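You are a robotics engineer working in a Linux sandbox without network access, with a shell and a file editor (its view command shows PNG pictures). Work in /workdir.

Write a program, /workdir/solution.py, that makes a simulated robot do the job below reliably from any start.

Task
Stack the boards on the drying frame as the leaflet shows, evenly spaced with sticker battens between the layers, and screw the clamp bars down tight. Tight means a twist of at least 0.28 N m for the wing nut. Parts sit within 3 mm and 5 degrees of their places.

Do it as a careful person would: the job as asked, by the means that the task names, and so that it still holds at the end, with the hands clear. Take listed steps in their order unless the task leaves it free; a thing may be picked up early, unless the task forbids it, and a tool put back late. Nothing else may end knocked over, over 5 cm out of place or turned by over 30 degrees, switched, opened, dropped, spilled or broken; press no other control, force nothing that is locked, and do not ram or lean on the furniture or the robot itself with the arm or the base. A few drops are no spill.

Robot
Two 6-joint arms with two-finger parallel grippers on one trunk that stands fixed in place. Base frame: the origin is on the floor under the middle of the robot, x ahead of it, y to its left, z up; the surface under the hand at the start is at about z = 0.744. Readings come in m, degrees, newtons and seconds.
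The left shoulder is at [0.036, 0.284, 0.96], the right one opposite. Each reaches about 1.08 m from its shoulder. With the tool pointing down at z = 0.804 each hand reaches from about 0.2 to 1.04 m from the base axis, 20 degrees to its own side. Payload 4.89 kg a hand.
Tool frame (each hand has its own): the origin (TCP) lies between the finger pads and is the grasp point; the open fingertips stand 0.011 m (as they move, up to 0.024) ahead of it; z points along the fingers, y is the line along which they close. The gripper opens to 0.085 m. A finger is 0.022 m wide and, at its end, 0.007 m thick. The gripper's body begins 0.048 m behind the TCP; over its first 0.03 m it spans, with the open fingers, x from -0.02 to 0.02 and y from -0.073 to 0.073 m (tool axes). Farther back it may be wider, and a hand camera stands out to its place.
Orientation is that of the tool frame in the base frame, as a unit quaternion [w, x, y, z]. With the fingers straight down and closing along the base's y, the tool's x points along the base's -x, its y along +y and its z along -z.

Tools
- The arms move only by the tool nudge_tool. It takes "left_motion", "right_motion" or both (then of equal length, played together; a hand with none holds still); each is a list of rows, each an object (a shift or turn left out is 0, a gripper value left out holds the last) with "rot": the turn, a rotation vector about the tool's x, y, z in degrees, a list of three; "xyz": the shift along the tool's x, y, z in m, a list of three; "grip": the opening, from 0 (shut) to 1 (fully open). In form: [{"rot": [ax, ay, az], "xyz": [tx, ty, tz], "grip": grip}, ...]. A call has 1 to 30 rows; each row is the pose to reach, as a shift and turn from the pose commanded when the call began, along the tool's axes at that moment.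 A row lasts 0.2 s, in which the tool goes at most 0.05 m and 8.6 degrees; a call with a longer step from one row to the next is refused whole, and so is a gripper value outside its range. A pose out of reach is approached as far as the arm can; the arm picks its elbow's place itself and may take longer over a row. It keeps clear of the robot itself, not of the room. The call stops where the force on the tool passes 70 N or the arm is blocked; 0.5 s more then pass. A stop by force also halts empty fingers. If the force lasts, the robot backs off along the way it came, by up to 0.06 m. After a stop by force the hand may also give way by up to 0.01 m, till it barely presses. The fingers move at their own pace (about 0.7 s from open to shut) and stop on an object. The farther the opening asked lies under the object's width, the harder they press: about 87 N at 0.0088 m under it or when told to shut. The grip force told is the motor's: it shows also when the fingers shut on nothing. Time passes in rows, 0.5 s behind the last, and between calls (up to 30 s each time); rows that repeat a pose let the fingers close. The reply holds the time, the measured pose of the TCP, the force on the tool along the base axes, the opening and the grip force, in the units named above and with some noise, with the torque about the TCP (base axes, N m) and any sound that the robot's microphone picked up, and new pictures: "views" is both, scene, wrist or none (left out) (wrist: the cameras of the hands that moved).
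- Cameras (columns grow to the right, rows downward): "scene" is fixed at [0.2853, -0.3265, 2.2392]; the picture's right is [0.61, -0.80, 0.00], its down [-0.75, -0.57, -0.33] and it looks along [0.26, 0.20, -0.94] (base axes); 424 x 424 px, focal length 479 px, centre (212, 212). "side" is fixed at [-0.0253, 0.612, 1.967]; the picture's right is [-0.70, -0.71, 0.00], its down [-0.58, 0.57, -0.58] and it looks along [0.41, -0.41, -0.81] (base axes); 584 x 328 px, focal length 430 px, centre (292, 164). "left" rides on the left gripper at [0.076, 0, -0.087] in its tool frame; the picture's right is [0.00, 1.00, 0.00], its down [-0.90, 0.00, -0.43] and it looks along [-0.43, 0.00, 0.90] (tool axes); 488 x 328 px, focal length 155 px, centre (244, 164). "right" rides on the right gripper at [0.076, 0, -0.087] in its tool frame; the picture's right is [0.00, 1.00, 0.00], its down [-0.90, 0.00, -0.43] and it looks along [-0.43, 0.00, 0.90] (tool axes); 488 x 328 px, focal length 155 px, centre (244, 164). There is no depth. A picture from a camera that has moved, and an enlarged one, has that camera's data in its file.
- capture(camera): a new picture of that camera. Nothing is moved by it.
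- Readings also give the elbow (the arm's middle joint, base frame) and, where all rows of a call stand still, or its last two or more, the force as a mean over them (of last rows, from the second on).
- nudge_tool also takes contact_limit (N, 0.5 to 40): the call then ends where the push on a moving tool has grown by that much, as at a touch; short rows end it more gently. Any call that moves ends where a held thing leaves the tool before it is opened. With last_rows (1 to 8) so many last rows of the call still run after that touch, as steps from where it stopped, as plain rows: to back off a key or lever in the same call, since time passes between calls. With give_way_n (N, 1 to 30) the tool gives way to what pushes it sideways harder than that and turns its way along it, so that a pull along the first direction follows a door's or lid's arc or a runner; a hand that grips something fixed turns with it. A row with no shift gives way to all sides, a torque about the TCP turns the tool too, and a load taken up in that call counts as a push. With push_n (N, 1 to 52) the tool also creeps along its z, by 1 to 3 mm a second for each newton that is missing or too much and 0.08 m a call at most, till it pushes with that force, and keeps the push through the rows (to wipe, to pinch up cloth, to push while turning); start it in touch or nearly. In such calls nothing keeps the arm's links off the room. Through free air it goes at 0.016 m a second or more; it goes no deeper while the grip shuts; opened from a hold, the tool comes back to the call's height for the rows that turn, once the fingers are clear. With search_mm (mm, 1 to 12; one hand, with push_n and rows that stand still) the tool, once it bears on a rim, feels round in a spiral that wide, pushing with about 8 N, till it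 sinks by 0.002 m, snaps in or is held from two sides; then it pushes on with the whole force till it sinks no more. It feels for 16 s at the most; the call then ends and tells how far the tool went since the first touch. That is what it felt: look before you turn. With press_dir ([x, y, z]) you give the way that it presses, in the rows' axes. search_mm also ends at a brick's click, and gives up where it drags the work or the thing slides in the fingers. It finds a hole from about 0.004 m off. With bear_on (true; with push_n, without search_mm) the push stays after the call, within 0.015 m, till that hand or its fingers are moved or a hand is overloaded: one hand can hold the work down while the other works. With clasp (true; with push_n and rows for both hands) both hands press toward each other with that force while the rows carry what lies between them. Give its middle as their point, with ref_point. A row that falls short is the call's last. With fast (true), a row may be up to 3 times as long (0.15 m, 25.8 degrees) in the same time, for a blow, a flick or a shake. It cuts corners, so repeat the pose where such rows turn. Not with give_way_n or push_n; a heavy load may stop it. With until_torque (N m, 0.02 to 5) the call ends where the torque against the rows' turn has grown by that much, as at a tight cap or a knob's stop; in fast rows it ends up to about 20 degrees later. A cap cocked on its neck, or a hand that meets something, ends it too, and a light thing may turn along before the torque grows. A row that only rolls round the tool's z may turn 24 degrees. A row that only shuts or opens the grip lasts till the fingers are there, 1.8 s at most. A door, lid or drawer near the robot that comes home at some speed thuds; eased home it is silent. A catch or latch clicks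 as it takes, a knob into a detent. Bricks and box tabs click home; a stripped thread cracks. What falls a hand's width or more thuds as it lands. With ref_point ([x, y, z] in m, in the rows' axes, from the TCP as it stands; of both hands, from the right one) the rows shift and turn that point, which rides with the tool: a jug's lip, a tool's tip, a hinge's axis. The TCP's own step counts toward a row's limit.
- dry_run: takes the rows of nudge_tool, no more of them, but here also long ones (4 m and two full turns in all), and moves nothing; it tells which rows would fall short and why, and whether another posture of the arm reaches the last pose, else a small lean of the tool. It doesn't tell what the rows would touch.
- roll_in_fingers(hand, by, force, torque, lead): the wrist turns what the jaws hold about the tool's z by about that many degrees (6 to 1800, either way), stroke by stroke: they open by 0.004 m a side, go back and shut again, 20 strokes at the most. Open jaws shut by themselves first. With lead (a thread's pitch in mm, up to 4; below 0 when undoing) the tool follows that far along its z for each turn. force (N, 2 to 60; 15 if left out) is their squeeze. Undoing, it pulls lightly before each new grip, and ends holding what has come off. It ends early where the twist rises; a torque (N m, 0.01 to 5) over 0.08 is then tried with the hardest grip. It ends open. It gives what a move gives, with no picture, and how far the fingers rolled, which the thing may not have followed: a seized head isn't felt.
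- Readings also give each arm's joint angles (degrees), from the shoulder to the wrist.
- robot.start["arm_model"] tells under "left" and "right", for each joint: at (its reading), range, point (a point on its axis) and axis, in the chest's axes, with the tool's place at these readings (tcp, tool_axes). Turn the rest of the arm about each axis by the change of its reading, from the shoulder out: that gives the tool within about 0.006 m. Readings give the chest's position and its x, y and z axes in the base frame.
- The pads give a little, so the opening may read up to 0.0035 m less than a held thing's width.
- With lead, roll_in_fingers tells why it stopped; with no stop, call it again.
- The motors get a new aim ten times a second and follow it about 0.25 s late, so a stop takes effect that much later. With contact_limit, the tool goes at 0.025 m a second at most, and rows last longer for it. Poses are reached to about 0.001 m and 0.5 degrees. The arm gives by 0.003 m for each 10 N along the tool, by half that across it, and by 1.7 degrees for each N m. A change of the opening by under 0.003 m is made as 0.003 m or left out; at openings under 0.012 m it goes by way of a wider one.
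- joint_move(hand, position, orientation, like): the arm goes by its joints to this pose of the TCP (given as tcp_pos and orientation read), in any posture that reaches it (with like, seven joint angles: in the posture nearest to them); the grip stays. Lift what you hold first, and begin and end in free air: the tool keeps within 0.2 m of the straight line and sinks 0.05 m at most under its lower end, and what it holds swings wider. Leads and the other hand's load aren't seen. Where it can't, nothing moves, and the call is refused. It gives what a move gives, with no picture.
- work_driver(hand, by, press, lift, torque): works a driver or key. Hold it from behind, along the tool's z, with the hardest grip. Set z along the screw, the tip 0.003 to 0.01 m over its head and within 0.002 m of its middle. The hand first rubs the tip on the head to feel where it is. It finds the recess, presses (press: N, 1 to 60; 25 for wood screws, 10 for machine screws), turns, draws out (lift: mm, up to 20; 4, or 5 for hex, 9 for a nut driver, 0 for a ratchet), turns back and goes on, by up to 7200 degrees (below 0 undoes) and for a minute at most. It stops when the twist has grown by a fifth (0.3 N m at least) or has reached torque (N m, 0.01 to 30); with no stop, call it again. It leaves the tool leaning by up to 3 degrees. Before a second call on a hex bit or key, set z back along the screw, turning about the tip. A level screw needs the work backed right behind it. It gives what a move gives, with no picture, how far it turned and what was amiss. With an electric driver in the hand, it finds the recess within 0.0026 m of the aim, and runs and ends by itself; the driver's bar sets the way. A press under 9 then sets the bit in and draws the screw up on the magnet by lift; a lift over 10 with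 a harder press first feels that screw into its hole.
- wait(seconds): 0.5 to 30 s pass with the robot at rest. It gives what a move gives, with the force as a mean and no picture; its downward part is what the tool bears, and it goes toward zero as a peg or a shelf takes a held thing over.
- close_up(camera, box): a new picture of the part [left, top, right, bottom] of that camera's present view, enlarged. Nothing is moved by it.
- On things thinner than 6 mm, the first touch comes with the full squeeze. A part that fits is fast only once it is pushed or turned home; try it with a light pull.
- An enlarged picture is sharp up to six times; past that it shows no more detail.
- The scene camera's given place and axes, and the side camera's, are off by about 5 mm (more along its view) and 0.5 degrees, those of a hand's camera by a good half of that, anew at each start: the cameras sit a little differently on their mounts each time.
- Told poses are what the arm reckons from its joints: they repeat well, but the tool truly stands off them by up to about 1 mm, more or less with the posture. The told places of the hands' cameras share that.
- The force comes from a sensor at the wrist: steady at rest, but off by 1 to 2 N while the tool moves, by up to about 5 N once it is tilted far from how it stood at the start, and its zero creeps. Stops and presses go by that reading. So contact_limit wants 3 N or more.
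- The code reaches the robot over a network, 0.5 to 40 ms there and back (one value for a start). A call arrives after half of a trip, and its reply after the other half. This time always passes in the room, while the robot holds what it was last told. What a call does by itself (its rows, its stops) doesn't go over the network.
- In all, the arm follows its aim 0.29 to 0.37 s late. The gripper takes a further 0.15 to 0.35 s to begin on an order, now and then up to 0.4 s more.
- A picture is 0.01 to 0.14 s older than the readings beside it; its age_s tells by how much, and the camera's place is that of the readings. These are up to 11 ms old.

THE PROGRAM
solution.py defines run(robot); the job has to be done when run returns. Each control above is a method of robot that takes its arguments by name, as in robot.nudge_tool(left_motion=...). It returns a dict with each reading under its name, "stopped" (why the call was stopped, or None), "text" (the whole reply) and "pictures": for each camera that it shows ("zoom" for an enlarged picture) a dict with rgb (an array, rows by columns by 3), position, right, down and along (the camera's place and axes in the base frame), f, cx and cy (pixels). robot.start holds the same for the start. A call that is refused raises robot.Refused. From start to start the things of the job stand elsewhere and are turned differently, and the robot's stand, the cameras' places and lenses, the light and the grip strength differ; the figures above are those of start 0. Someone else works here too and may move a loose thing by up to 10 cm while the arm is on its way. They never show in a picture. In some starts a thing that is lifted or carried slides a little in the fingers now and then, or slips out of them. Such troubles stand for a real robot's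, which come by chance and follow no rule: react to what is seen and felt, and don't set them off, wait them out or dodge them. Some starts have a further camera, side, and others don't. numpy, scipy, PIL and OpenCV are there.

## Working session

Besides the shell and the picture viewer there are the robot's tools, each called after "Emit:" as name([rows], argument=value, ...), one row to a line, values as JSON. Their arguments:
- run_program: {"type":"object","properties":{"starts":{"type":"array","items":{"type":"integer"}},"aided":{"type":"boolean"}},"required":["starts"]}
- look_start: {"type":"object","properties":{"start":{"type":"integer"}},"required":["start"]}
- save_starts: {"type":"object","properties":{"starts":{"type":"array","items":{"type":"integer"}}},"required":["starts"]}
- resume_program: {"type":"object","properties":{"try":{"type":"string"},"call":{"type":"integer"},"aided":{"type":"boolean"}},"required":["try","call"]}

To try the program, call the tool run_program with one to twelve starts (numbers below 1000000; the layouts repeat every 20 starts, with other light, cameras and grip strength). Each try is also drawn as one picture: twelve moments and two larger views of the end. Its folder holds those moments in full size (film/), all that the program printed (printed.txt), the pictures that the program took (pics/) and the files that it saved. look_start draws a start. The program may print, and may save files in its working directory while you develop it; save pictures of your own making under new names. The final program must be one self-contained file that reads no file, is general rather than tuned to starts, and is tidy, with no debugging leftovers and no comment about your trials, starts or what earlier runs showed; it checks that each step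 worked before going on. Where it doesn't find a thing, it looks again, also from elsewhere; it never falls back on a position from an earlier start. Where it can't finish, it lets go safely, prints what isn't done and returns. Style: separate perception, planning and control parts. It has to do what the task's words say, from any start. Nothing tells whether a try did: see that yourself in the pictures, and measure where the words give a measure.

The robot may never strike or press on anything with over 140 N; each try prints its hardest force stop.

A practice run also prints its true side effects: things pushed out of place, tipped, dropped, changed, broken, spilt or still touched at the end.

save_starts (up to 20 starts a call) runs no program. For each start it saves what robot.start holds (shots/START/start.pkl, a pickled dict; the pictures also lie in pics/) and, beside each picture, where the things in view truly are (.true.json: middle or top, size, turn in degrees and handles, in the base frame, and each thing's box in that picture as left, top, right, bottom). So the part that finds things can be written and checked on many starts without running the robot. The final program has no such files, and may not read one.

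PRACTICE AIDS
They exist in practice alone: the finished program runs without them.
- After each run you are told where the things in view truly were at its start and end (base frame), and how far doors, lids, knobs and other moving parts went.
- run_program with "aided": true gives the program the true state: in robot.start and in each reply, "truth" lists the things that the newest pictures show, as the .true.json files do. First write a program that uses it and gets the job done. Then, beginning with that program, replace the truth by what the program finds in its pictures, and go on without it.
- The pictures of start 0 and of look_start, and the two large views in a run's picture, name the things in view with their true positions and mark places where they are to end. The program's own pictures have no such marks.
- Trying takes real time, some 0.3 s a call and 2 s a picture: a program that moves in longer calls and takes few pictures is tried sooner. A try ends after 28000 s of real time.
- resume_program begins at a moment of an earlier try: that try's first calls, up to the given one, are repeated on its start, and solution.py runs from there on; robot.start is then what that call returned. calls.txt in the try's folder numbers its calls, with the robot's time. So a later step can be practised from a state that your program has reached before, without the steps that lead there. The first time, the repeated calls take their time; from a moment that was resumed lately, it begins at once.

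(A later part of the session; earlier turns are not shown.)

```bash
cd /workdir && cat src/h_scout.py
```

```text
# ======================================================================================
# Perception on the move: bringing the cameras to where they are needed
# ======================================================================================

WORKING_TOLERANCE, TASK_TOLERANCE = (0.0016, 1.5), (0.003, 5.0)  # each a distance and an angle
SWEEP = [(x, side * y) for side in (-1, 1) for x, y in ((0.35, 0.45), (0.75, 0.45), (0.75, 0.12), (0.38, 0.12))]


class Scout:
    """Keeps the bench's picture of the work up to date."""

    def __init__(self, robot, bench, rig):
        self.bench, self.rig = bench, rig
        self.scene = Camera(robot, "scene")
        self.palette = Palette()

    def lookouts(self):
        """Views with the area that they cover: first the scene camera's, then those of a sweep with each hand."""
        self.rig.park(*self.rig.arms)
        yield self.scene.tiles(), WORK_AREA
        for spot in np.c_[SWEEP, np.full(len(SWEEP), self.bench.table)]:
            arm = self.rig.arms_by_distance(spot)[0]
            self.rig.hover(arm, spot, 0.36, 180)
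            yield [arm.camera.view_of(spot[None], 0.35)], area_round(spot, 0.4)

    def survey(self):
        bench = self.bench
        for count, (views, area) in enumerate(self.lookouts()):
            fit = find_frame(views, area, bench.table)
            if fit and fit.support > 0.5:
                break
        else:
            raise Setback("the drying frame was not found")
        bench.frame = fit.body
        for arm in self.rig.arms:
            self.calibrate(arm)
        if count == 0:
            self.scene.correction = shift(*(bench.frame.position - fit.body.position) @ views[0].pose[:3, :3])
        views, area = next(self.lookouts())
        finds = find_planks(views, area, bench.table, self.palette, bench.stack)
        self.palette.learn([find for find in finds if find.merit > 0.22])
        self.scan(views, area, BATTEN)
        bodies = bench.loose + [bench.frame]
        bench.outline = cv2.convexHull(np.float32(np.vstack([body.corners[:, :2] for body in bodies])))
        self.scan(views, area, NUT)
        log("loose", [(b.kind.name[:3], b.position[:2].round(2).tolist()) for b in bench.loose])

    def calibrate(self, arm):
        """Finds how a hand's camera sits on its mount, and with that the frame's place and the table's height."""
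        bench, side, views = self.bench, np.sign(arm.reach.base[1]), []
        for yaw, pitch, distance, aside in ((-80, 0, 0.24, 0), (0, 0, 0.27, 0.12), (0, -22, 0.22, 0),
                                            (0, 0, 0.19, -0.08), (80, 20, 0.21, 0), (80, -18, 0.24, 0)):
            pose = tool_down(bench.frame.position + 0.06 * UP, 180 + side * yaw) @ turn(y=pitch)
            self.rig.travel(arm, arm.reach.within(pose @ shift(-0.02, side * aside, -distance)))
            views.append(arm.camera.view_of(bench.frame.corners, 0.02))
        fit = find_frame(views[1:2], area_round(bench.frame.position, 0.3), bench.table)
        fit = fit and calibrate_camera(views, fit.body)
        if not fit or fit.support < 0.7:
            raise Setback(f"the {arm.name} hand's views of the frame disagree")
        log("calibrated", arm.name, fit.support, fit.body.position, heading(fit.body.pose[:, 0]), fit.correction[:3, 3], rotation_vector(fit.correction))
        arm.camera.correction = arm.camera.correction @ fit.correction
        bench.frame, bench.table = fit.body, fit.body.position[2]

    def locate_frame(self, arm):
        """Measures the frame's place anew from where the hand is; returns the view."""
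        bench = self.bench
        view = arm.camera.view_of(bench.frame.corners, 0.02)
        view.screens += [arm.held] if arm.load else []
        view.screens += [body for body in bench.strays if body.kind is not NUT]
        for guess in self.frame_guesses(view):
            whole = refit(view, Body(stack_shape(tuple(bench.filled)), guess), freedom_of(0.003, 0, 1))
            parts = [body.carried_by(whole.body.pose) for body in bench.filled.values()]
            fit = fit_edges([view], Body(FRAME, whole.body.pose), freedom_of(0.0007, 0, 0.2), parts, search=False)
            log("  frame", round(whole.support, 2), round(fit.support, 2), delta(bench.frame.pose, fit.body.pose))
            if whole.support + fit.support > 1.2:
                bench.frame = fit.body
                return view
        raise Setback("the frame is not where it was")

    def frame_guesses(self, view):
        last = self.bench.frame
        yield last.pose
        fit = find_frame([view], area_round(last.position, 0.35), self.bench.table)
        if fit:
            yield fit.body.pose @ turn(z=180 * (fit.body.pose[:3, 0] @ last.pose[:3, 0] < 0))

    def sight_rod(self, arm, slot):
        """Corrects the frame's place by the tip of the rod under the hand; tells whether the tip was seen."""
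        bench = self.bench
        tip = Body(ROD_TIP, bench.frame.pose @ shift(*slot.position[:2], ROD_TOP))
        fit = fit_edges([arm.camera.view_of(tip.corners, 0.02)], tip, freedom_of(0.0012))
        log("  rod", round(fit.support, 2), delta(tip.pose, fit.body.pose))
        if fit.support > 0.68:
            bench.frame = bench.frame.carried_by(shift(*fit.body.position - tip.position))
        return fit.support > 0.68

    def scan(self, views, area, kind):
        """Finds the nuts, or else all timber, on an area of the table, and notes what has come or gone."""
        bench = self.bench
        if kind is NUT:
            timber = [body for body in bench.loose if body.kind is not NUT]
            finds = find_nuts(views, area, bench.table, bench.stack + timber,
                              lambda spot: bench.margin_of([spot]) > -0.2)
        else:
            finds = find_planks(views, area, bench.table, self.palette, bench.stack + bench.strays)
        sure = [find.body for find in finds if find.whole and find.merit > 0.2]

        def stays(body):
            if (body.kind is NUT) != (kind is NUT):
                return True
            inside = ((body.corners[:, :2] > area[0] + 0.02) & (body.corners[:, :2] < area[1] - 0.02)).all()
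            gone = (inside and share_shown(views, body, bench.stack) > 0.95
                    and not any(overlap(body, find.body) for find in finds)
                    and fit_edges(views, body, freedom_of(0.001, 0.001), bench.stack).support < 0.7)
            return not gone and not any(overlap(body, other) for other in sure)

        bench.loose = sure + [body for body in bench.loose if stays(body)]
        return finds

    def candidates(self, slot):
        """The parts for a slot, each freshly measured from close by: first loose ones, then any that lie askew."""
        bench = self.bench
        for hint in self.hints(slot):
            arm = self.rig.arms_by_distance(hint.position, bench.target(slot).position)[0]
            body = self.inspect_nut(arm, hint) if hint.kind is NUT else self.inspect_timber(arm, hint)
            if body:
                yield body
        for spot in [bench.frame.position[:2]] + (SWEEP if slot.kind is not NUT else []):
            bench.strays.append(part(slot.kind, shift(*spot, bench.table)))
            yield from self.trace_strays()

    def hints(self, slot):
        """Where parts for a slot were last seen, the handiest first, and then where a new search shows some."""
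        def bother(body):
            cramped = any(room_between(body, other) < 0.013 for other in self.bench.neighbours(body))
            return flat_distance(body.pose, self.rig.working.pose) + cramped + 2 * (self.bench.misses_on(body) > 1)

        yield from sorted((body for body in self.bench.loose if body.kind is slot.kind), key=bother)
        for views, area in self.lookouts():
            yield from (find.body for find in self.scan(views, area, slot.kind) if find.body.kind is slot.kind)

    def trace_strays(self):
        """Finds where the strays lie now, and returns them, uppermost first. Those flat on the table become loose."""
        bench, traced = self.bench, []
        for _ in range(8):
            stray = next((body for body in bench.strays if body not in traced), None)
            if stray:
                trace = self.trace_nut if stray.kind is NUT else self.trace_timber
                traced.append(trace(self.rig.arms_by_distance(stray.position)[0], stray))
        return sorted((body for body in traced if body in bench.strays + bench.loose), key=lambda body: -body.middle[2])

    def trace_timber(self, arm, stray):
        """Looks for a piece of timber from three sides, and checks what it may have knocked aside."""
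        bench, views, yaw = self.bench, [], heading(stray.pose[:, 0])
        spot = np.array([*stray.position[:2], bench.table])
        for step in ((-0.04, 0.14), (-0.04, -0.14), (0.1, 0)):
            self.rig.hover(arm, apply(shift(*spot) @ turn(z=yaw), (*step, 0)), 0.34, yaw)
            views.append(arm.camera.view_of(spot[None] + 0.05 * UP, 0.25))
        bench.forget(stray)
        known = bench.neighbours(stray)
        body = find_fallen_plank(views, stray, area_round(spot, 0.3), bench.table, self.palette, known)
        log("TRACED", stray.kind.name, body and (body.middle - (0, 0, bench.table), body.pose[2, :3]))
        if body:
            (bench.loose if body.top < bench.table + body.kind.height + 0.004 else bench.strays).append(body)
        for other in [other for other in known if other in bench.loose and other.kind is not NUT]:
            others = bench.neighbours(other)
            fit = fit_edges(views, other, freedom_of(0.002, 0, 1), others)
            if share_shown(views, other, others) > 0.7 and flat_distance(other.pose, stray.pose) < 0.2:
                bench.forget(other)
                (bench.loose if fit.support > 0.65 else bench.strays).append(fit.body)
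        if room_between(part(stray.kind, shift(*spot) @ turn(z=yaw)), bench.frame) < 0.03:
            self.audit(arm)
        return body

    def trace_nut(self, arm, stray):
        """Looks for a nut on the free rods and on top of the stack; else it must be on the table."""
        bench = self.bench
        self.rig.hover(arm, bench.frame.position, ROD_TOP + 0.22)
        view = self.locate_frame(arm)
        bench.forget(stray)
        for slot in bench.open_slots:
            height = np.clip(stray.position[2] - bench.table, slot.position[2], ROD_TOP - 0.002)
            if slot.kind is NUT and self.nut_on_rod(arm, slot, height):
                return None
        for kind in (PALE, BAR):
            floors = [bench.target(slot) for slot in SLOTS if slot.kind is kind]
            for find in find_nuts([view], area_round(bench.frame.position, 0.25), floors[0].top, bench.stack,
                                  lambda spot: min(body.clearance(spot[None])[0] for body in floors) < 0.02):
                nut = self.measure_nut(arm, find.body, (0, 0.0025, 0.005, 0.0075))
                if nut:
                    bench.strays.append(nut)
                    return nut
        bench.loose.append(resting_nut(stray.position, 0, ON_SIDE, bench.table))
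        return None

    def inspect_timber(self, arm, hint):
        for margin, good_enough in ((0.04, np.inf), (0.13, np.inf), (0.04, 0.45), (0.08, 0.28)):
            self.rig.hover(arm, hint.position, 0.26, heading(hint.pose[:, 0]))
            view = arm.camera.view_of(hint.corners, margin)
            finds = self.scan([view], area_round(hint.position, 0.24 + margin), hint.kind)
            finds = [find for find in finds if find.body.kind is hint.kind]
            if finds:
                find = min(finds, key=lambda find: flat_distance(find.body.pose, hint.pose))
                log("  inspect", hint.kind.name, hint.position, "->", find.body.position, round(heading(find.body.pose[:, 0]), 1), round(find.merit, 2), find.whole)
                if (find.whole or find.merit > good_enough) and flat_distance(find.body.pose, hint.pose) < 0.03:
                    return find.body
                hint = find.body
            elif margin > 0.1:
                break
        return None

    def inspect_nut(self, arm, hint):
        self.hover_by_nut(arm, hint, 0.04, 0.22)
        finds = self.scan([arm.camera.view_of(hint.corners, 0.12)], area_round(hint.position, 0.16), NUT)
        guesses = [find.body for find in finds]
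        guesses += [] if any(overlap(hint, guess) for guess in guesses) else [hint]
        for guess in sorted(guesses, key=lambda guess: flat_distance(guess.pose, hint.pose)):
            nut = self.measure_nut(arm, guess)
            if nut:
                self.bench.forget(guess)
                self.bench.loose.append(nut)
                return nut
        return None

    def hover_by_nut(self, arm, nut, aside, height):
        """Brings the camera to that side of a nut which is turned away from the frame."""
        away = heading(nut.position - self.bench.frame.position)
        self.rig.hover(arm, nut.position + apply(turn(z=away), (aside, 0, 0)), height, away + 90, back=height / 4)

    def measure_nut(self, arm, guess, sinkings=(0,)):
        """A nut near a guess as a steep and a slanting close-up show it, or None."""
        others = self.bench.stack
        self.hover_by_nut(arm, guess, 0.04, 0.22)
        view = arm.camera.view_of(guess.corners, 0.025)
        fit = likeliest_rest(view, guess.middle, guess.bottom, others)
        if fit and fit.support > 0.55 and (len(sinkings) > 1 or fit.body.pose[2, 2] < 0.7):
            self.hover_by_nut(arm, fit.body, 0.16, 0.18)
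            fit = settle_nut(view, arm.camera.view_of(fit.body.corners, 0.02), fit.body, sinkings, others)
        log("  nut", fit and (round(fit.support, 2), fit.body.middle, fit.body.pose[2, :3], delta(guess.pose, fit.body.pose)))
        return fit.body if fit and fit.support > 0.7 else None

    def confirm(self, arm, body):
        """Makes sure, from just over a part, that it still lies where it was measured."""
        view = arm.camera.view_of(body.corners, 0.02)
        freedom = freedom_of(0.001, 0.001) if body.kind is NUT else (0.001, 0.002, 0.001, 1, 0.3, 0.5)
        fit = fit_edges([view], body, freedom, self.bench.neighbours(body))
        log("  still there", round(fit.support, 2), round(fit.end_support, 2), delta(body.pose, fit.body.pose))
        if fit.support < 0.45 or fit.end_support < 0.25 or flat_distance(fit.body.pose, body.pose) > 0.003:
            raise Setback(f"the {body.kind.name} is no longer where it was")

    def check_load(self, arm):
        """Measures how the load sits in the fingers; returns how far any corner of it has slid."""
        if arm.load.kind is not NUT:
            arm.load = squared_up(arm.load, arm.gap)
        held = arm.held
        view = arm.camera.view_of(held.points, 0.015)
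        freedom = (0.002, 0.0003, 0.002, 1, 6, 3) if held.kind is NUT else (0.003, 0.0005, 0.002, 0.3, 2, 0.3)
        fit = refit(view, held, freedom)
        log("  load", round(fit.support, 2), round(fit.end_support, 2), delta(held.pose, fit.body.pose), "gap", arm.gap)
        if fit.support > 0.55:
            arm.load = fit.body.carried_by(inverse(arm.pose))
        return np.linalg.norm(arm.held.corners - held.corners, axis=1).max()

    def audit(self, arm, tolerance=WORKING_TOLERANCE):
        """Checks the uppermost boards and what lies on them; parts out of place count as strays."""
        bench = self.bench
        level = max((slot.position[2] for slot in bench.filled if slot.kind in BOARDS), default=0)
        self.rig.hover(arm, bench.frame.position, level + 0.25)
        view = self.locate_frame(arm)
        for slot in [slot for slot in bench.filled if slot.position[2] >= level and slot.kind is not NUT]:
            target = bench.target(slot)
            others = [bench.frame] + [bench.target(other) for other in bench.filled if other is not slot]
            fit = refit(view, target, (0.003, 0.002, 0, 0, 0, 1), others)
            log("  RESULT", slot.kind.name, round(fit.support, 2), round(fit.end_support, 2), delta(target.pose, fit.body.pose))
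            limits = tolerance if slot.kind in BOARDS else TASK_TOLERANCE  # the rods hold a drilled piece
            if fit.support < 0.6 or np.greater(offset_from(target, fit.body), limits).any():
                del bench.filled[slot]
                bench.strays.append(fit.body)

    def nut_on_rod(self, arm, slot, height):
        """Notes and returns the nut that stands on a slot's rod at about that height, if there is one."""
        bench = self.bench
        expected = part(NUT, bench.frame.pose @ shift(*slot.position[:2], height))
        others = [bench.target(other) for other in bench.filled if other is not slot]
        view = arm.camera.view_of(expected.corners, 0.025)
        fit = max((refit(view, expected.at(expected.pose @ turn(z=yaw)), freedom_of(0.001, 0.0005, 12), others)
                   for yaw in range(0, 180, 36)), key=lambda fit: fit.support)
        log("  nut on rod", round(fit.support, 2), delta(expected.pose, fit.body.pose))
        if fit.support < 0.7 or flat_distance(fit.body.pose, expected.pose) > 0.004:
            return None
        bench.filled[slot] = fit.body.carried_by(inverse(bench.frame.pose))
        return fit.body
```

```bash
cd /workdir && cat src/i_job.py; cat dev/build.sh; cat dev/inject.py; ls dev; ls runs | tail -20
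```

```text
# ======================================================================================
# The job
# ======================================================================================

TRIES = 10
TIGHTENING = (SEATED_TWIST, TIGHT_TWIST, TIGHT_TWIST)  # all nuts get each of these in turn, so the bars come down evenly


class GiveUp(Exception):
    """A step failed again and again."""


class Job:
    def __init__(self, robot):
        self.robot = robot
        self.bench = Bench()
        self.rig = Rig(robot, self.bench)
        self.scout = Scout(robot, self.bench, self.rig)
        self.planner = Planner(self.bench, self.rig)
        self.twists_due = {slot: TIGHTENING for slot in SLOTS if slot.kind is NUT}

    def work(self):
        self.persist(self.scout.survey)
        for _ in range(4 * len(SLOTS)):
            if not self.bench.open_slots and not any(self.twists_due.values()):
                return self.persist(self.scout.audit, self.rig.working, TASK_TOLERANCE)
            self.persist(self.advance)
        raise GiveUp("parts do not stay in their places")

    def persist(self, step, *arguments):
        for _ in range(TRIES):
            try:
                if self.rig.working.load:
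                    self.put_down(self.rig.working)
                return step(*arguments)
            except (Setback, self.robot.Refused) as setback:
                reason = str(setback)
                print("Setback:", reason)
                log("SETBACK", reason, self.rig.working.pose[:3, 3])
                if isinstance(setback, Dropped):
                    self.bench.strays.append(setback.body)
                    log("DROPPED", setback.body.position)
        raise GiveUp(reason)

    def advance(self):
        """Fills the next slot, or else tightens the next nut."""
        if not self.bench.open_slots:
            return self.tighten(max(self.twists_due, key=lambda slot: len(self.twists_due[slot])))
        for _ in range(6):
            arm = self.fetch()
            if arm is None:
                return None
            slot = self.bench.open_slots[0]
            if self.planner.release(arm, arm.load, slot, arm.aim) is not None:
                return self.screw_on(arm, slot) if slot.kind is NUT else self.place(arm, slot)
            self.put_down(arm)  # it lay awkwardly or in the way
        raise Setback("no part could be taken right side up")

    def fetch(self):
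        """Picks up a stray, or else a part for the next slot. Returns the arm, or None if nothing is wanted."""
        bench, traced = self.bench, self.scout.trace_strays()
        if not bench.open_slots:
            return None
        slot = bench.open_slots[0]
        log("SLOT", SLOTS.index(slot), slot.kind.name)
        strays = [body for body in traced if body in bench.strays or body.kind is slot.kind]
        for body in itertools.chain(strays, self.scout.candidates(slot)):
            arm, grasp = self.planner.grasp(body, slot)
            drag = self.planner.drag(body) if not grasp or bench.misses_on(body) % 3 == 2 else None
            if drag:
                self.drag_free(body, *drag)
                raise Setback(f"the {body.kind.name} was hemmed in")
            if grasp:
                self.pick(arm, body, grasp)
                return arm
        raise GiveUp(f"no {slot.kind.name} was found that the fingers can get at")

    def drag_free(self, body, arm, pose, way):
        self.rig.travel(arm, raised(pose, 0.02), 0.0)
        moved = body.carried_by(shift(*way))
        self.bench.misses = [miss for miss in self.bench.misses if flat_distance(miss, pose) > 0.15]
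        self.bench.forget(body)
        (self.bench.loose if body.kind is NUT else self.bench.strays).append(moved)
        arm.lower_to(raised(pose, -0.006), 0.002)
        arm.follow([arm.aim] * 3 + straight_path(arm.aim, shift(*way) @ arm.aim, 0.0045), push_n=10)
        log("  dragged", arm.force, delta(pose, arm.pose))
        arm.aim = arm.pose
        arm.withdraw()

    def pick(self, arm, body, grasp):
        self.rig.travel(arm, shift(*0.04 * grasp.way_out) @ grasp.pose, grasp.opening)
        self.bench.misses.append(grasp.pose)
        self.scout.confirm(arm, body)
        if arm.lower_to(grasp.pose, 0.0035, up=grasp.way_out) > 0.003:
            raise Setback(f"the fingers met something beside the {body.kind.name}")
        arm.take(body, grasp.width)
        self.bench.misses.pop()
        self.bench.forget(body)
        arm.move(raised(arm.aim, 0.004), pace=0.002)
        self.scout.check_load(arm)

    def put_down(self, arm):
        self.lift(arm)
        rest, pose = self.planner.resting_place(arm)
        log("  put down", rest.position, pose[:3, 2], round(arm.reach.roll(pose)))
        self.rig.travel(arm, raised(pose, 0.025))
        self.scout.check_load(arm)
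        pose = settling_release(arm.load, rest)
        arm.move(raised(pose, 0.012), pace=0.007)
        short = arm.lower_to(pose, 0.002)
        log("  down", round(short, 4), arm.force)
        arm.let_go(0.008 if rest.kind is NUT else 0.004)
        self.bench.loose.append(rest)
        arm.withdraw()

    def lift(self, arm):
        """Lifts a load gently out from among its neighbours, or off the rods; further if it sags."""
        for _ in range(3):
            near_stack = min(room_between(arm.held, body) for body in self.bench.stack) < 0.025
            height = self.bench.table + (ROD_TOP + 0.005 if near_stack else 0.04) - arm.held.bottom
            if height < 0.004:
                break
            arm.move(raised(arm.aim, height), pace=0.006 if near_stack else 0.012)
            self.scout.check_load(arm)

    def release_pose(self, arm, slot):
        pose = self.planner.release(arm, arm.load, slot, arm.aim)
        if pose is None:
            raise Setback(f"the {slot.kind.name} has turned in the fingers")
        return pose

    def line_up(self, arm, slot, height):
        """Holds the load at a height over its slot, going by how it sits in the fingers there."""
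        for _ in range(3):
            arm.move(raised(self.release_pose(arm, slot), height), pace=0.005, contact_limit=12)
            if self.scout.check_load(arm) < 0.003:
                break
        arm.move(raised(self.release_pose(arm, slot), height - 0.003))

    def bring_over(self, arm, slot):
        """Carries a piece of timber to just over its slot, or over the tips of its rods."""
        goal, rods = self.release_pose(arm, slot), ROD_TOP - slot.position[2]
        inward = shift(*(self.bench.frame.position - goal[:3, 3]) * (0.6, 0.6, 0))
        self.lift(arm)
        self.rig.travel(arm, arm.reach.within(inward @ raised(goal, rods + 0.06)))
        self.scout.check_load(arm)
        self.scout.locate_frame(arm)
        arm.move(raised(self.release_pose(arm, slot), rods + 0.03))
        self.line_up(arm, slot, 0.025 if slot.kind in BOARDS else rods + 0.01)

    def lower_into(self, arm, slot):
        """Lowers a piece of timber till it bears; tells whether that is in its slot."""
        goal = self.release_pose(arm, slot)
        on_rods = raised(goal, ROD_TOP - slot.position[2] - 0.01)
        if slot.kind not in BOARDS and arm.pose[2, 3] > on_rods[2, 3] and arm.lower_to(on_rods, 0.0015) > 0.003:
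            log("  no entry", arm.force, arm.torque, delta(on_rods, arm.pose))
            return False
        arm.lower_to(raised(goal, 0.003), 0.005, limit=8)
        short = arm.lower_to(goal, 0.001)
        log("  seat", round(short, 4), arm.force, arm.torque, delta(goal, arm.pose))
        return short < 0.007

    def place(self, arm, slot):
        distance, angle = offset_from(self.bench.target(slot), arm.held)
        nearly_there = distance < 0.02 and angle < 5
        for _ in range(3):
            if nearly_there:
                self.line_up(arm, slot, 0.007)
            else:
                self.bring_over(arm, slot)
            if self.lower_into(arm, slot):
                arm.let_go(0.0025)
                self.bench.filled[slot] = slot
                arm.withdraw()
                return self.scout.audit(arm)
        raise Setback(f"the {slot.kind.name} does not go down into its place")

    def screw_on(self, arm, slot):
        """Starts the held nut on its rod and runs it down to just over the clamp bar."""
        bench = self.bench
        if not any(self.set_on_rod(arm, slot) and self.start_thread(arm) for _ in range(6)):
            raise Setback("the wing nut does not take to its thread")
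        reach, travel = arm.load.position[2], arm.held.position[2] - bench.target(slot).position[2] - 0.0005
        axis = arm.reach.rolled(arm.held.position + reach * UP, arm.reach.roll(arm.pose))
        arm.let_go(0.0055)
        try:
            arm.move(axis @ shift(z=reach - DRIVE_REACH))
            arm.turn_back(90, DRIVE_GAP)
            angle = 360 * travel / THREAD_PITCH
            for _ in range(3):
                angle = arm.wind(angle, 22.5, SEATED_TWIST, DRIVE_GAP) if arm.torque[2] < SEATED_TWIST else 0
        finally:
            self.leave_nut(arm, slot)

    def leave_nut(self, arm, slot):
        """Notes how far down its rod a nut has got, and takes the fingers off it."""
        height = arm.pose[2, 3] - DRIVE_REACH - self.bench.table
        self.bench.filled[slot] = part(NUT, shift(*slot.position[:2], height))
        arm.set_gap(CLEAR_GAP)
        arm.withdraw()

    def set_on_rod(self, arm, slot):
        """Lowers the held nut onto the tip of its rod; tells whether it sits square there."""
        self.lift(arm)
        self.rig.travel(arm, raised(self.release_pose(arm, slot), 0.03))
        self.scout.check_load(arm)
        if not self.scout.sight_rod(arm, slot):
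            self.rig.hover(arm, self.bench.target(slot).position, 0.2)
            self.scout.locate_frame(arm)
            return False
        goal = self.release_pose(arm, slot)
        arm.move(raised(goal, 0.012))
        for _ in range(3):
            arm.move(raised(goal, 0.003), pace=0.004)
            short = arm.lower_to(raised(goal, -0.006), 0.001, limit=4)
            log("  on rod", arm.force, delta(goal, arm.pose))
            self.scout.check_load(arm)
            log("  tilt", np.degrees(arm.held.pose[:3, 2] @ goal[:3, :2]))
            if angle_between(arm.held.pose[:3, 2], UP) < 2:
                return 0.001 < short < 0.006
            goal = shift(*-WING_TIP_HEIGHT * arm.held.pose[:2, 2]) @ goal  # its underside has swung toward the rod
        return False

    def start_thread(self, arm):
        """Turns the held nut onto its rod; tells whether it then withstands a light pull."""
        axis = (arm.load.position * (1, 1, 0)).tolist()
        crossed = arm.roll(LAST_ROLL - FIRST_ROLL, 8.4, push_n=max(arm.force[2], -2) + 4, until_torque=SEATED_TWIST, ref_point=axis)
        log("  started", arm.force, arm.torque, arm.pose[:3, 3])
        if crossed:
            arm.roll(FIRST_ROLL - 5 - arm.reach.roll(arm.pose), 8.55, ref_point=axis)
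        started = arm.aim = raised(arm.aim, arm.pose[2, 3] - arm.aim[2, 3])
        arm.follow(straight_path(started, raised(started, 0.0045), 0.001))
        log("  pulled", arm.force, arm.torque, arm.pose[:3, 3])
        if arm.pose[2, 3] - started[2, 3] > 0.0017:
            return False
        arm.move(raised(started, 0.0013), pace=0.0015)
        return True

    def tighten(self, slot):
        """Gives a nut the next twist that is due."""
        bench, twist = self.bench, self.twists_due[slot][0]
        arm = self.rig.arms_by_distance(bench.target(slot).position)[0]
        log("TIGHTEN", SLOTS.index(slot), arm.name, twist)
        nut = self.reach_for_nut(arm, slot)
        angle = 360 * (nut.position[2] - bench.target(slot).position[2] + 0.004) / THREAD_PITCH
        try:
            arm.set_gap(BOSS_GAP)
            for _ in range(15):
                angle = arm.wind(angle, 5 if twist < TIGHT_TWIST else 2.5, twist + 0.06, BOSS_GAP)
                if arm.holds_twist(twist):
                    self.twists_due[slot] = self.twists_due[slot][1:]
                    return
            raise Setback("the wing nut does not get tight")
        finally:
            self.leave_nut(arm, slot)

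    def reach_for_nut(self, arm, slot):
        """Brings the open fingers down beside the boss of a nut on its rod; returns the nut."""
        bench = self.bench
        self.rig.hover(arm, (bench.target(slot).position + bench.frame.position) / 2, 0.27)
        view = self.scout.locate_frame(arm)
        log("  creep", creep(self, view))
        nut = self.scout.nut_on_rod(arm, slot, bench.filled[slot].position[2])
        if not nut:
            bench.strays.append(bench.filled.pop(slot).carried_by(bench.frame.pose))
            self.twists_due[slot] = TIGHTENING
            raise Setback("a wing nut is not on its rod as it was left")
        roll = wrap(arm.reach.roll(nut.pose @ turn(x=180)) + 90 + 50, 180) - 50
        pose = arm.reach.rolled(nut.position + DRIVE_REACH * UP, roll)
        self.rig.travel(arm, raised(pose, 0.025), CLEAR_GAP)
        if arm.lower_to(pose, 0.004) > 0.003:
            raise Setback("the fingers met something beside the wing nut")
        return nut

    def leave(self):
        """Puts down what is still held and takes the hands away."""
        try:
            self.persist(self.rig.park, *self.rig.arms)
        except GiveUp as reason:
            print("The hands could not be cleared:", reason)

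    def report(self):
        missing = [slot.kind.name for slot in self.bench.open_slots]
        slack = sum(len(twists) > 1 for twists in self.twists_due.values())
        if missing or slack:
            print(f"Not done. Not in place: {', '.join(missing) or 'nothing'}. Wing nuts not tight: {slack}.")
        else:
            print("The stack is built and all wing nuts are tight.")


def run(robot):
    job = Job(robot)
    try:
        job.work()
    except GiveUp as reason:
        print("Giving up:", reason)
        log("GIVEUP", reason)
    job.leave()
    job.report()
#!/bin/bash
cd /workdir; cat src/*.py dev/debug.py $1 > solution.py; python3 -c "import solution"

# ---- development: self-made drops and forced drags ----
P_DROP, P_NUT, FORCE_DRAG = 0.35, 0.25, True
_nudge, _take, _grasp = Arm.nudge, Arm.take, Planner.grasp
_ST = dict(rng=None, left=None, dragged=set())
def _take2(self, body, width):
    _take(self, body, width)
    g = _ST['rng'] = _ST['rng'] or np.random.default_rng(int(abs(self.robot.start['pictures']['scene']['position'][0]) * 1e4))
    _ST['left'] = (int(g.integers(9, 30)) if g.random() < 0.55 else int(g.integers(20, 62))) if g.random() < (P_NUT if body.kind is NUT else P_DROP) else None
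def _nudge2(self, rows, **options):
    k = _ST['left']
    if self.load and k is not None and 'push_n' not in options:
        if k < len(rows):
            _ST['left'] = None; rows = [dict(r) for r in (rows + rows[-1:] * 3)[:k + 3]]; rows[k]['grip'] = min(1, (self.gap + 0.02) / FULL_GAP)
            load, self.load = self.load, None
            _nudge(self, rows); log('INJECTED')
            raise Dropped(load.carried_by(self.pose))
        _ST['left'] = k - len(rows)
    return _nudge(self, rows, **options)
def _grasp2(self, body, slot):
    if FORCE_DRAG and body.kind is not NUT and body.kind.width not in _ST['dragged'] and body in self.bench.loose and self.drag(body):
        _ST['dragged'].add(body.kind.width); return None, None
    return _grasp(self, body, slot)
Arm.nudge, Arm.take, Planner.grasp = _nudge2, _take2, _grasp2
L
S
base0.py
base1.py
build.sh
calls.py
col.py
debug.py
e1.py
e2.py
e3.py
e4.py
e5.py
e6.py
e7.py
ed.py
inject.py
m1.py
m2.py
m3.py
m4.py
m5.py
meas.py
mk_nutset.py
mont.py
off.py
pic.py
r1.py
r2.py
r3.py
r4.py
replay.py
resume.py
rv.py
t1.py
t10.py
t11.py
t12.py
t13.py
t14.py
t15.py
t16.py
t17.py
t2.py
t2b.py
t3.py
t4.py
t5.py
t6.py
t7.py
t8.py
t9.py
tw.py
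020_start2
021_start2
022_start2
023_start0
023_start1
023_start4
023_start5
024_start2
025_start14
025_start7
025_start8
025_start9
026_start107
026_start109
026_start114
026_start119
028_start103
028_start106
028_start110
028_start111
```

```bash
cd /workdir && cat dev/rv.py dev/t17.py dev/replay.py dev/debug.py dev/ed.py dev/pic.py dev/S dev/L; nproc; free -g
```

```text
exec(open('/workdir/dev/off.py').read())
import re
def log(*a): print(*a)
def delta(a,b):
    d=inverse(a)@b; return f'{np.round(d[:3,3]*1000,1)}mm {np.round(rotation_vector(d),2)}deg'
class Run:
    def __init__(s,name):
        s.dir=f'/workdir/runs/{name}'; s.S,s.R=pickle.load(open(s.dir+'/rec.pkl','rb')); s.out=open(s.dir+'/out.txt').read().split('\n')
        F=sorted(glob.glob(s.dir+'/pics/*_zoom.png'),key=lambda f:int(f.split('/')[-1].split('_')[0]))
        idx=[i+1 for i,r in enumerate(s.R) if r[0]=='close_up' and not isinstance(r[2],str)]
        s.F=dict(zip(idx,F[-len(idx):])); s.corr={'scene':np.eye(4)}
        for l in s.out:
            if 'calibrated' in l:
                a=[np.array(x.split(),float) for x in re.findall(r'\[([-\d\. e]+)\]',l)]
                s.corr[l.split()[3]]=shift(*a[1])@turn(*a[2]); s.table=a[0][2]
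                s.frame=Body(FRAME,shift(*a[0])@turn(z=float(re.findall(r'\] (-?[\d\.]+) \[',l)[0])))
    def tool(s,call,h=None):
        n,k,r=s.R[call-1]; h=h or k['camera']
        while f'{h}_tcp_pos' not in r: call-=1; r=s.R[call-1][2]
        w,x,y,z=r[f'{h}_orientation']; return make_pose(r[f'{h}_tcp_pos'],Rotation.from_quat([x,y,z,w]).as_matrix()),r[f'{h}_finger_gap']
    def view(s,call):
        n,k,r=s.R[call-1]; p=dict(r['pictures']['zoom']); p['rgb']=cv2.imread(s.F[call])[:,:,::-1]; h=k['camera']; sc=[]
        if h!='scene': t,g=s.tool(call); sc=[Body(jaws_shape(round(g,3)),t)]
        return View(p,s.corr[h],sc)
    def lines(s,pat): return [(int(l[1:].split()[0]),l) for l in s.out if re.search(pat,l)]
exec(open('/workdir/dev/rv.py').read())
sys.path.insert(0,'/workdir/dev')
r=Run('025_start8'); ims=[]
sc=[r.view(c) for c in (37,38,39,40)]
f=find_frame(sc,area_round(r.frame.position,0.25),r.table); c=shift(*(sc[0].pose[:3,:3].T@(r.frame.position-f.body.position))); sc=[v.corrected(c) for v in sc]
P=Palette(); P.learn([f for f in find_planks(sc,WORK_AREA,r.table,P,[r.frame]) if f.merit>0.22])
for calls,kind,p,n in (((151,153,155),DARK,(0.3047,0.3561),2),((203,205,207),BATTEN,(0.5133,-0.3127),3)):
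    vs=[r.view(c) for c in calls]; st=[r.frame]+[s.carried_by(r.frame.pose) for s in SLOTS[:n]]; area=area_round(np.array(p),0.3)
    known=st+[f.body for f in find_planks(vs[:1],area,r.table,P,st) if f.merit>0.2 and f.body.kind is not DARK]
    print([(b.kind.name[:3],b.position[:2].round(3)) for b in known[len(st):]])
    t=time.time(); b=find_fallen_plank(vs,part(kind,shift(*p)),area,r.table,P,known); print(time.time()-t)
    tt=TopMap(vs,area,r.table,0.0025,known).colour_beside(known)@Palette.TINT; W=WoodCloud(vs,kind,P,r.table,tt,known)
    ims+=[draw(vs[1],[b] if b else [],k=1),cv2.cvtColor(np.uint8(np.clip(W.ridges[1]*300+60,0,255)),cv2.COLOR_GRAY2BGR)]
sheet(ims,2)
#!/usr/bin/env python3
"""replay.py RUN CALL : replays a run with its own solution.py up to a call and saves the job's state to tmp/state.pkl"""
import sys,pickle,glob,cv2,importlib.util,io,gc
class Stop(BaseException): pass
class Replay:
    replaying=True
    class Refused(Exception): pass
    def __init__(s,run,upto=10**9,live=None):
        s.start,s.R=pickle.load(open(run+'/rec.pkl','rb')); s.n=0; s.k=0; s.upto=upto; s.live=live
        if live: s.Refused=live.Refused; s.replaying=False
        s.F=sorted(glob.glob(run+'/pics/*_zoom.png'),key=lambda f:int(f.split('/')[-1].split('_')[0]))
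        s.F=s.F[-sum(r[0]=='close_up' and not isinstance(r[2],str) for r in s.R):]
    def __getattr__(s,name):
        def f(**k):
            if s.n>=min(s.upto,len(s.R)):
                if s.live: return getattr(s.live,name)(**k)
                raise Stop()
            n,_,r=s.R[s.n]; s.n+=1
            assert n==name,(s.n,n,name)
            if isinstance(r,str): raise s.Refused(r)
            if n=='close_up':
                r=dict(r); r['pictures']={'zoom':dict(r['pictures']['zoom'],rgb=cv2.imread(s.F[s.k])[:,:,::-1].copy())}; s.k+=1
            return r
        return f
def replay(run,call,source=None,out=None):
    spec=importlib.util.spec_from_file_location('old',source or run+'/solution.py'); m=importlib.util.module_from_spec(spec); sys.modules['old']=m; spec.loader.exec_module(m)
    m._OUT=out or io.StringIO(); jobs=[]
    init=m.Job.__init__
    def spy(self,robot): jobs.append(self); init(self,robot)
    m.Job.__init__=spy
    try: m._run(m._Rec(Replay(run,call)))
    except Stop: pass
    return m,jobs[0]
if __name__=='__main__':
    run=glob.glob('/workdir/runs/'+sys.argv[1])[0]; call=int(sys.argv[2])
    m,job=replay(run,call)
    b=job.bench
    S=dict(start=Replay(run).start,frame=b.frame.pose,table=b.table,loose=[(x.kind.name,x.pose) for x in b.loose],strays=[(x.kind.name,x.pose) for x in b.strays],
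           filled=[(m.SLOTS.index(s),x.pose) for s,x in b.filled.items()],
           corr={c.name:c.correction for c in [job.scout.scene]+[a.camera for a in job.rig.arms]},aims={a.name:a.aim for a in job.rig.arms},
           tints={k.name:v for k,v in job.scout.palette.tints.items()},table_top=b.outline)
    pickle.dump(S,open('/workdir/tmp/state.pkl','wb')); print(m._OUT.getvalue()[-600:])


# ---- development wrapper ----
import pickle as _pickle, time as _time, traceback as _tb
np.set_printoptions(precision=4, suppress=True, linewidth=220, legacy='1.25')
_OUT=None; _REC=[]; _CLOCK=[0]
def log(*a): print(f'[{len(_REC)} {_CLOCK[0]:.0f}s]',*a,file=_OUT,flush=True)
def delta(a,b):
    d=inverse(a)@b; return f'{np.round(d[:3,3]*1000,1)}mm {np.round(rotation_vector(d),2)}deg'
class _Rec:
    def __init__(s,robot): s._r=robot; s.start=robot.start; s.Refused=robot.Refused
    def __getattr__(s,n):
        def f(**k):
            try: r=getattr(s._r,n)(**k)
            except s.Refused as e:
                _REC.append((n,k,str(e))); log('REFUSED',n,e); raise
            q=dict(r); q['pictures']={c:{a:b for a,b in p.items() if a!='rgb'} for c,p in r.get('pictures',{}).items()}
            _REC.append((n,k,q)); _CLOCK[0]=r.get('clock',_CLOCK[0])
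            x=[l for l in r['text'].split('\n') if not l.startswith(('left_','right_','chest','clock')) and 'joints allow' not in l and 'mean' not in l and 'stops so far' not in l]
            if n!='close_up' and x and 'every row' not in r['text']: log('    ~',' | '.join(x).replace("the force on the tool changed by as much as was asked; the commanded pose now lies on the row's line, as far along as the tool got","touch")[:260])
            return r
        return f
_run=run
def run(robot):
    global _OUT
    if not getattr(robot,'replaying',0) is True: _OUT=open('out.txt','w')
    t=_time.time()
    try: _run(_Rec(robot))
    except Exception:
        log(_tb.format_exc()); raise
    finally:
        log('END real',round(_time.time()-t),'cpu',round(_time.process_time()))
        if _OUT: _pickle.dump((robot.start,_REC),open('rec.pkl','wb'))
def creep(job,view):
    b=job.bench; out=[]
    for slot in SLOTS[10:13]:
        t=b.target(slot); o=[b.frame]+[b.target(x) for x in b.filled if x is not slot]
        d=inverse(t.pose)@refit(view,t,(0.003,0.002,0,0,0,1),o).body.pose; out.append((round(d[0,3]*1e3,1),round(d[1,3]*1e3,1),round(rotation_vector(d)[2],1)))
    return out
def sub(f,a,b):
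    f='/workdir/'+f; s=open(f).read(); assert s.count(a)==1,(f,a,s.count(a)); open(f,'w').write(s.replace(a,b))
def between(f,a,b,new):
    f='/workdir/'+f; s=open(f).read(); assert s.count(a)==1,(f,a,s.count(a)); i=s.index(a); j=s.index(b,i) if b else len(s); open(f,'w').write(s[:i]+new+s[j:])
#!/usr/bin/env python3
# pic.py run cols width index...   (index = call count as in out.txt; the close_up at or before it)
import sys,pickle,glob,cv2,numpy as np
run=glob.glob(f'/workdir/runs/{sys.argv[1]}')[0]; cols,w=int(sys.argv[2]),int(sys.argv[3])
_,R=pickle.load(open(run+'/rec.pkl','rb')); F=sorted(glob.glob(run+'/pics/*_zoom.png'),key=lambda f:int(f.split('/')[-1].split('_')[0]))
idx=[i+1 for i,r in enumerate(R) if r[0]=='close_up' and not isinstance(r[2],str)]
F=F[-len(idx):]; ims=[]
for a in sys.argv[4:]:
    ks=[k for k,i in enumerate(idx) if int(a.split('-')[0])<=i<=int(a.split('-')[1])] if '-' in a else [max(k for k,i in enumerate(idx) if i<=int(a))]
    for k in ks:
        im=cv2.imread(F[k]); im=cv2.resize(im,None,fx=w/im.shape[1],fy=w/im.shape[1],interpolation=cv2.INTER_CUBIC); cv2.putText(im,str(idx[k]),(2,14),0,0.5,(0,255,255)); ims.append(im)
h=max(i.shape[0] for i in ims); out=np.zeros((h*-(-len(ims)//cols),w*cols,3),np.uint8)
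for n,i in enumerate(ims): out[n//cols*h:n//cols*h+i.shape[0],n%cols*w:n%cols*w+i.shape[1]]=i
cv2.imwrite('/workdir/tmp/a.png',out)
#!/bin/bash
# S runprefix : key events
for d in /workdir/runs/$1*; do echo "== $(basename $d)"; grep -a "SETBACK\|GIVEUP\|DROPPED\|leant\|crack\|REFUSED\|Error\|no entry\|END\|thud\|passed 70\|blocked" $d/out.txt | sed 's/np.float64//g; s/  */ /g' | cut -c1-${2:-130} | head -${3:-14}; tail -1 $d/printed.txt | cut -c1-120; done
#!/bin/bash
# L run from to [width]
awk -v a=$2 -v b=$3 '{n=substr($1,2)+0} n>=a&&n<=b' /workdir/runs/$1/out.txt | grep -v "${SKIP:-would fall short\|RESULT}" | sed 's/np.float64//g; s/  */ /g' | cut -c1-${4:-170}
2
               total        used        free      shared  buff/cache   available
Mem:               3           0           3           0           0           3
Swap:              0           0           0
```

```bash
cd /workdir && for r in 103 106 110 111; do echo == $r; grep -n "INJECTED\|TRACED\|SETBACK\|GIVEUP\|DROPPED" runs/028_start$r/printed.txt | cut -c1-200 | head -60; done
```

```text
== 103
== 106
== 110
== 111
```

```bash
cd /workdir && for r in 103 106 110 111; do echo == $r; grep -a "INJECTED\|TRACED\|SETBACK\|GIVEUP\|DROPPED" runs/028_start$r/out.txt | sed 's/np.float64//g; s/  */ /g' | cut -c1-150 | head -34; done; cat dev/off.py; du -sh runs; df -h /workdir | tail -1
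```

```text
== 103
[72 167s] SETBACK the dark board was hemmed in [0.6735 0.4177 0.8042]
[79 178s] TRACED dark board (array([0.674 , 0.4183, 0.0083]), array([ 0.0015, -0.0025, 1. ]))
[89 191s] SETBACK the dark board slipped out of the fingers [0.6672 0.4681 0.9579]
[89 191s] DROPPED [0.6747 0.4182 0.9291]
[96 201s] TRACED dark board (array([0.6716, 0.4285, 0.009 ]), array([ 0.0037, -0.01 , 0.9999]))
[158 314s] SETBACK the sticker batten was hemmed in [ 0.7425 -0.2743 0.8005]
[165 325s] TRACED sticker batten (array([ 0.7426, -0.2747, 0.0071]), array([ 0.0039, -0.0014, 1. ]))
[177 344s] INJECTED
[177 344s] SETBACK the sticker batten slipped out of the fingers [ 0.7224 -0.1908 0.9644]
[177 344s] DROPPED [ 0.7351 -0.2127 0.9384]
[184 353s] TRACED sticker batten (array([ 0.7334, -0.237 , 0.0397]), array([ 0.2628, -0.0258, 0.9645]))
[280 508s] SETBACK the orange board slipped out of the fingers [0.4381 0.3739 0.8081]
[280 508s] DROPPED [0.4412 0.3229 0.7795]
[287 519s] TRACED orange board (array([0.443 , 0.3259, 0.0088]), array([ 0.0012, -0.0056, 1. ]))
[303 543s] INJECTED
[303 543s] SETBACK the orange board slipped out of the fingers [0.5797 0.0607 0.867 ]
[303 543s] DROPPED [0.5858 0.0105 0.8391]
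[310 553s] TRACED orange board None
[362 626s] SETBACK the orange board does not go down into its place [0.5794 0.0589 0.863 ]
[424 710s] SETBACK the orange board does not go down into its place [0.579 0.0601 0.8631]
[484 792s] SETBACK the orange board does not go down into its place [0.5791 0.0603 0.8627]
[544 875s] SETBACK the orange board does not go down into its place [0.5796 0.0598 0.8629]
[604 957s] SETBACK the orange board does not go down into its place [0.5787 0.0612 0.8625]
[662 1038s] SETBACK the orange board does not go down into its place [0.5791 0.0598 0.8627]
[720 1120s] SETBACK the orange board does not go down into its place [0.5792 0.0608 0.8627]
[742 1152s] SETBACK the orange board slipped out of the fingers [0.4295 0.3914 0.949 ]
[742 1152s] DROPPED [0.4355 0.3407 0.9208]
[742 1152s] GIVEUP the orange board slipped out of the fingers
== 106
[73 177s] SETBACK the dark board was hemmed in [0.5798 0.319 0.8137]
[80 188s] TRACED dark board (array([0.5774, 0.3195, 0.0083]), array([-0.0039, 0.0006, 1. ]))
[90 202s] INJECTED
[90 202s] SETBACK the dark board slipped out of the fingers [0.5807 0.3698 0.9668]
[90 202s] DROPPED [0.5765 0.319 0.9393]
[97 213s] TRACED dark board (array([0.5779, 0.3244, 0.0086]), array([-0.0009, -0.0086, 1. ]))
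[160 322s] SETBACK the sticker batten was hemmed in [ 0.4172 -0.3641 0.8111]
[167 333s] TRACED sticker batten (array([ 0.4171, -0.3646, 0.0068]), array([ 0.0016, -0.0013, 1. ]))
[177 352s] INJECTED
[177 352s] SETBACK the sticker batten slipped out of the fingers [ 0.419 -0.3398 0.8987]
[177 352s] DROPPED [ 0.4171 -0.3645 0.8727]
[184 363s] TRACED sticker batten (array([ 0.4181, -0.3635, 0.007 ]), array([0.0022, 0.0109, 0.9999]))
[194 383s] INJECTED
[194 383s] SETBACK the sticker batten slipped out of the fingers [ 0.4202 -0.3386 0.8832]
[194 383s] DROPPED [ 0.4181 -0.3641 0.8561]
[201 394s] TRACED sticker batten (array([ 0.4177, -0.3612, 0.007 ]), array([0.002 , 0.0091, 1. ]))
[382 704s] INJECTED
[382 704s] SETBACK the sticker batten slipped out of the fingers [0.4747 0.0333 0.8887]
[382 704s] DROPPED [0.5001 0.0317 0.8611]
[391 728s] TRACED sticker batten None
[444 875s] TRACED sticker batten None
[452 890s] TRACED sticker batten None
[458 902s] TRACED sticker batten None
[464 914s] TRACED sticker batten None
[470 927s] TRACED sticker batten None
[479 947s] TRACED sticker batten None
[485 959s] TRACED sticker batten None
[491 970s] TRACED sticker batten None
[497 982s] TRACED sticker batten None
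[499 988s] GIVEUP no sticker batten was found that the fingers can get at
== 110
[74 168s] SETBACK the dark board was hemmed in [0.763 0.402 0.8019]
[81 179s] TRACED dark board (array([0.7623, 0.4018, 0.0085]), array([-0.0008, -0.0014, 1. ]))
[173 336s] INJECTED
[173 336s] SETBACK the sticker batten slipped out of the fingers [0.5912 0.1785 0.952 ]
[173 336s] DROPPED [0.6145 0.174 0.9262]
[182 361s] TRACED sticker batten None
[239 458s] SETBACK the sticker batten does not go down into its place [0.6386 0.169 0.8413]
[241 462s] SETBACK there is no free place for the sticker batten [0.6386 0.1688 0.9262]
[241 462s] SETBACK there is no free place for the sticker batten [0.6386 0.1688 0.9262]
[241 462s] SETBACK there is no free place for the sticker batten [0.6386 0.1688 0.9262]
[241 462s] SETBACK there is no free place for the sticker batten [0.6386 0.1688 0.9262]
[241 462s] SETBACK there is no free place for the sticker batten [0.6386 0.1688 0.9262]
[241 462s] SETBACK there is no free place for the sticker batten [0.6386 0.1688 0.9262]
[241 462s] SETBACK there is no free place for the sticker batten [0.6386 0.1688 0.9262]
[241 462s] SETBACK there is no free place for the sticker batten [0.6386 0.1688 0.9262]
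[241 462s] GIVEUP there is no free place for the sticker batten
[241 462s] SETBACK there is no free place for the sticker batten [0.6386 0.1688 0.9262]
[241 462s] SETBACK there is no free place for the sticker batten [0.6386 0.1688 0.9262]
[241 462s] SETBACK there is no free place for the sticker batten [0.6386 0.1688 0.9262]
[241 462s] SETBACK there is no free place for the sticker batten [0.6386 0.1688 0.9262]
[241 462s] SETBACK there is no free place for the sticker batten [0.6386 0.1688 0.9262]
[241 462s] SETBACK there is no free place for the sticker batten [0.6386 0.1688 0.9262]
[241 462s] SETBACK there is no free place for the sticker batten [0.6386 0.1688 0.9262]
[241 462s] SETBACK there is no free place for the sticker batten [0.6386 0.1688 0.9262]
[241 462s] SETBACK there is no free place for the sticker batten [0.6386 0.1688 0.9262]
[241 462s] SETBACK there is no free place for the sticker batten [0.6386 0.1688 0.9262]
== 111
[72 170s] SETBACK the dark board was hemmed in [0.664 0.411 0.8038]
[79 181s] TRACED dark board (array([0.6652, 0.4105, 0.0089]), array([ 0.0023, -0.0041, 1. ]))
[89 196s] INJECTED
[89 196s] SETBACK the dark board slipped out of the fingers [0.6338 0.196 0.9705]
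[89 196s] DROPPED [0.6304 0.1459 0.9435]
[96 207s] TRACED dark board None
[156 321s] SETBACK there is no free place for the dark board [0.6542 0.1863 0.9307]
[156 321s] SETBACK there is no free place for the dark board [0.6542 0.1863 0.9307]
[156 321s] SETBACK there is no free place for the dark board [0.6542 0.1863 0.9307]
[156 321s] SETBACK there is no free place for the dark board [0.6542 0.1863 0.9307]
[156 321s] SETBACK there is no free place for the dark board [0.6542 0.1863 0.9307]
[156 321s] SETBACK there is no free place for the dark board [0.6542 0.1863 0.9307]
[156 321s] SETBACK there is no free place for the dark board [0.6542 0.1863 0.9307]
[156 321s] SETBACK there is no free place for the dark board [0.6542 0.1863 0.9307]
[156 321s] SETBACK there is no free place for the dark board [0.6542 0.1863 0.9307]
[156 321s] SETBACK there is no free place for the dark board [0.6542 0.1863 0.9307]
[156 321s] GIVEUP there is no free place for the dark board
[156 321s] SETBACK there is no free place for the dark board [0.6542 0.1863 0.9307]
[156 321s] SETBACK there is no free place for the dark board [0.6542 0.1863 0.9307]
[156 321s] SETBACK there is no free place for the dark board [0.6542 0.1863 0.9307]
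[156 321s] SETBACK there is no free place for the dark board [0.6542 0.1863 0.9307]
[156 321s] SETBACK there is no free place for the dark board [0.6542 0.1863 0.9307]
[156 321s] SETBACK there is no free place for the dark board [0.6542 0.1863 0.9307]
[156 321s] SETBACK there is no free place for the dark board [0.6542 0.1863 0.9307]
[156 321s] SETBACK there is no free place for the dark board [0.6542 0.1863 0.9307]
[156 321s] SETBACK there is no free place for the dark board [0.6542 0.1863 0.9307]
[156 321s] SETBACK there is no free place for the dark board [0.6542 0.1863 0.9307]
import glob,pickle,time,sys
_src=''.join(open(f).read() for f in sorted(glob.glob('/workdir/src/*.py')))
open('/workdir/tmp/all_src.py','w').write(_src)
exec(compile(_src,'/workdir/tmp/all_src.py','exec'))
np.set_printoptions(precision=3, suppress=True, linewidth=200)
RUNS=[f'010_start{s}' for s in (21,24,26,27,28,30,31,33,34,35,39,53)]
def load(run):
    L=pickle.load(open(f'/workdir/runs/{run}/log.pkl','rb'))
    for p in L:
        if isinstance(p['right'],tuple):
            p['hands']={'left':p['left'],'right':p['right']}; p['right']=np.cross(p['down'],p['along'])
    try: T=pickle.load(open(f'/workdir/runs/{run}/truth.pkl','rb'))
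    except Exception: T=None
    return {p['name']:p for p in L},T
def mkview(p,corr=np.eye(4)):
    sc=[]
    if p['cam'] in('left','right'):
        t,R,g=p['hands'][p['cam']]; sc=[Body(jaws_shape(round(g,3)),make_pose(t,R))]
    return View(p,corr,sc)
def draw(v,bodies,k=2,col=(0,0,255)):
    im=cv2.resize(np.clip(v.image,0,255).astype(np.uint8),None,fx=k,fy=k,interpolation=cv2.INTER_CUBIC)[:,:,::-1].copy()
    for b in bodies:
        idx=b.shape.edges_seen_from(apply(inverse(b.pose),v.eye)); P=apply(b.pose,b.shape.points[idx]); P=P[v.shows(P,[o for o in bodies if o is not b])]
        for u in (v.project(P)+0.5)*k-0.5: cv2.circle(im,(int(u[0]*16),int(u[1]*16)),10,col,-1,cv2.LINE_AA,4)
    return im
def sheet(ims,cols,name='/workdir/tmp/a.png'):
    h=max(i.shape[0] for i in ims); w=max(i.shape[1] for i in ims)
    out=np.zeros((h*-(-len(ims)//cols),w*cols,3),np.uint8)
    for n,i in enumerate(ims): out[n//cols*h:n//cols*h+i.shape[0],n%cols*w:n%cols*w+i.shape[1]]=i
    cv2.imwrite(name,out)
try: CAL=pickle.load(open('/workdir/tmp/cal.pkl','rb'))
except Exception: pass
KINDS={k.name:k for k in (DARK,ORANGE,PALE,BATTEN,BAR)}
def truebodies(T): return [part(KINDS[t['name']],shift(*t['centre'][:2],t['foot_top_z'][0])@turn(z=t['yaw'])) for t in T if t['name'] in KINDS]
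def scenecorr(L,run):
    vs=[mkview(L[f'scene{i}']) for i in range(4)]; F=Body(FRAME,CAL[run,'right'][0])
    f=find_frame(vs,area_round(F.position,0.25),F.position[2])
    c=shift(*(vs[0].pose[:3,:3].T@(F.position-f.body.position)))
    return c@fit_edges([v.corrected(c) for v in vs],F,np.zeros(6),camera_freedom=freedom_of(0.002,0.003,0.7,0.03)).correction
1.7G	runs
/dev/vda        252G  3.4G   78G   5% /
```

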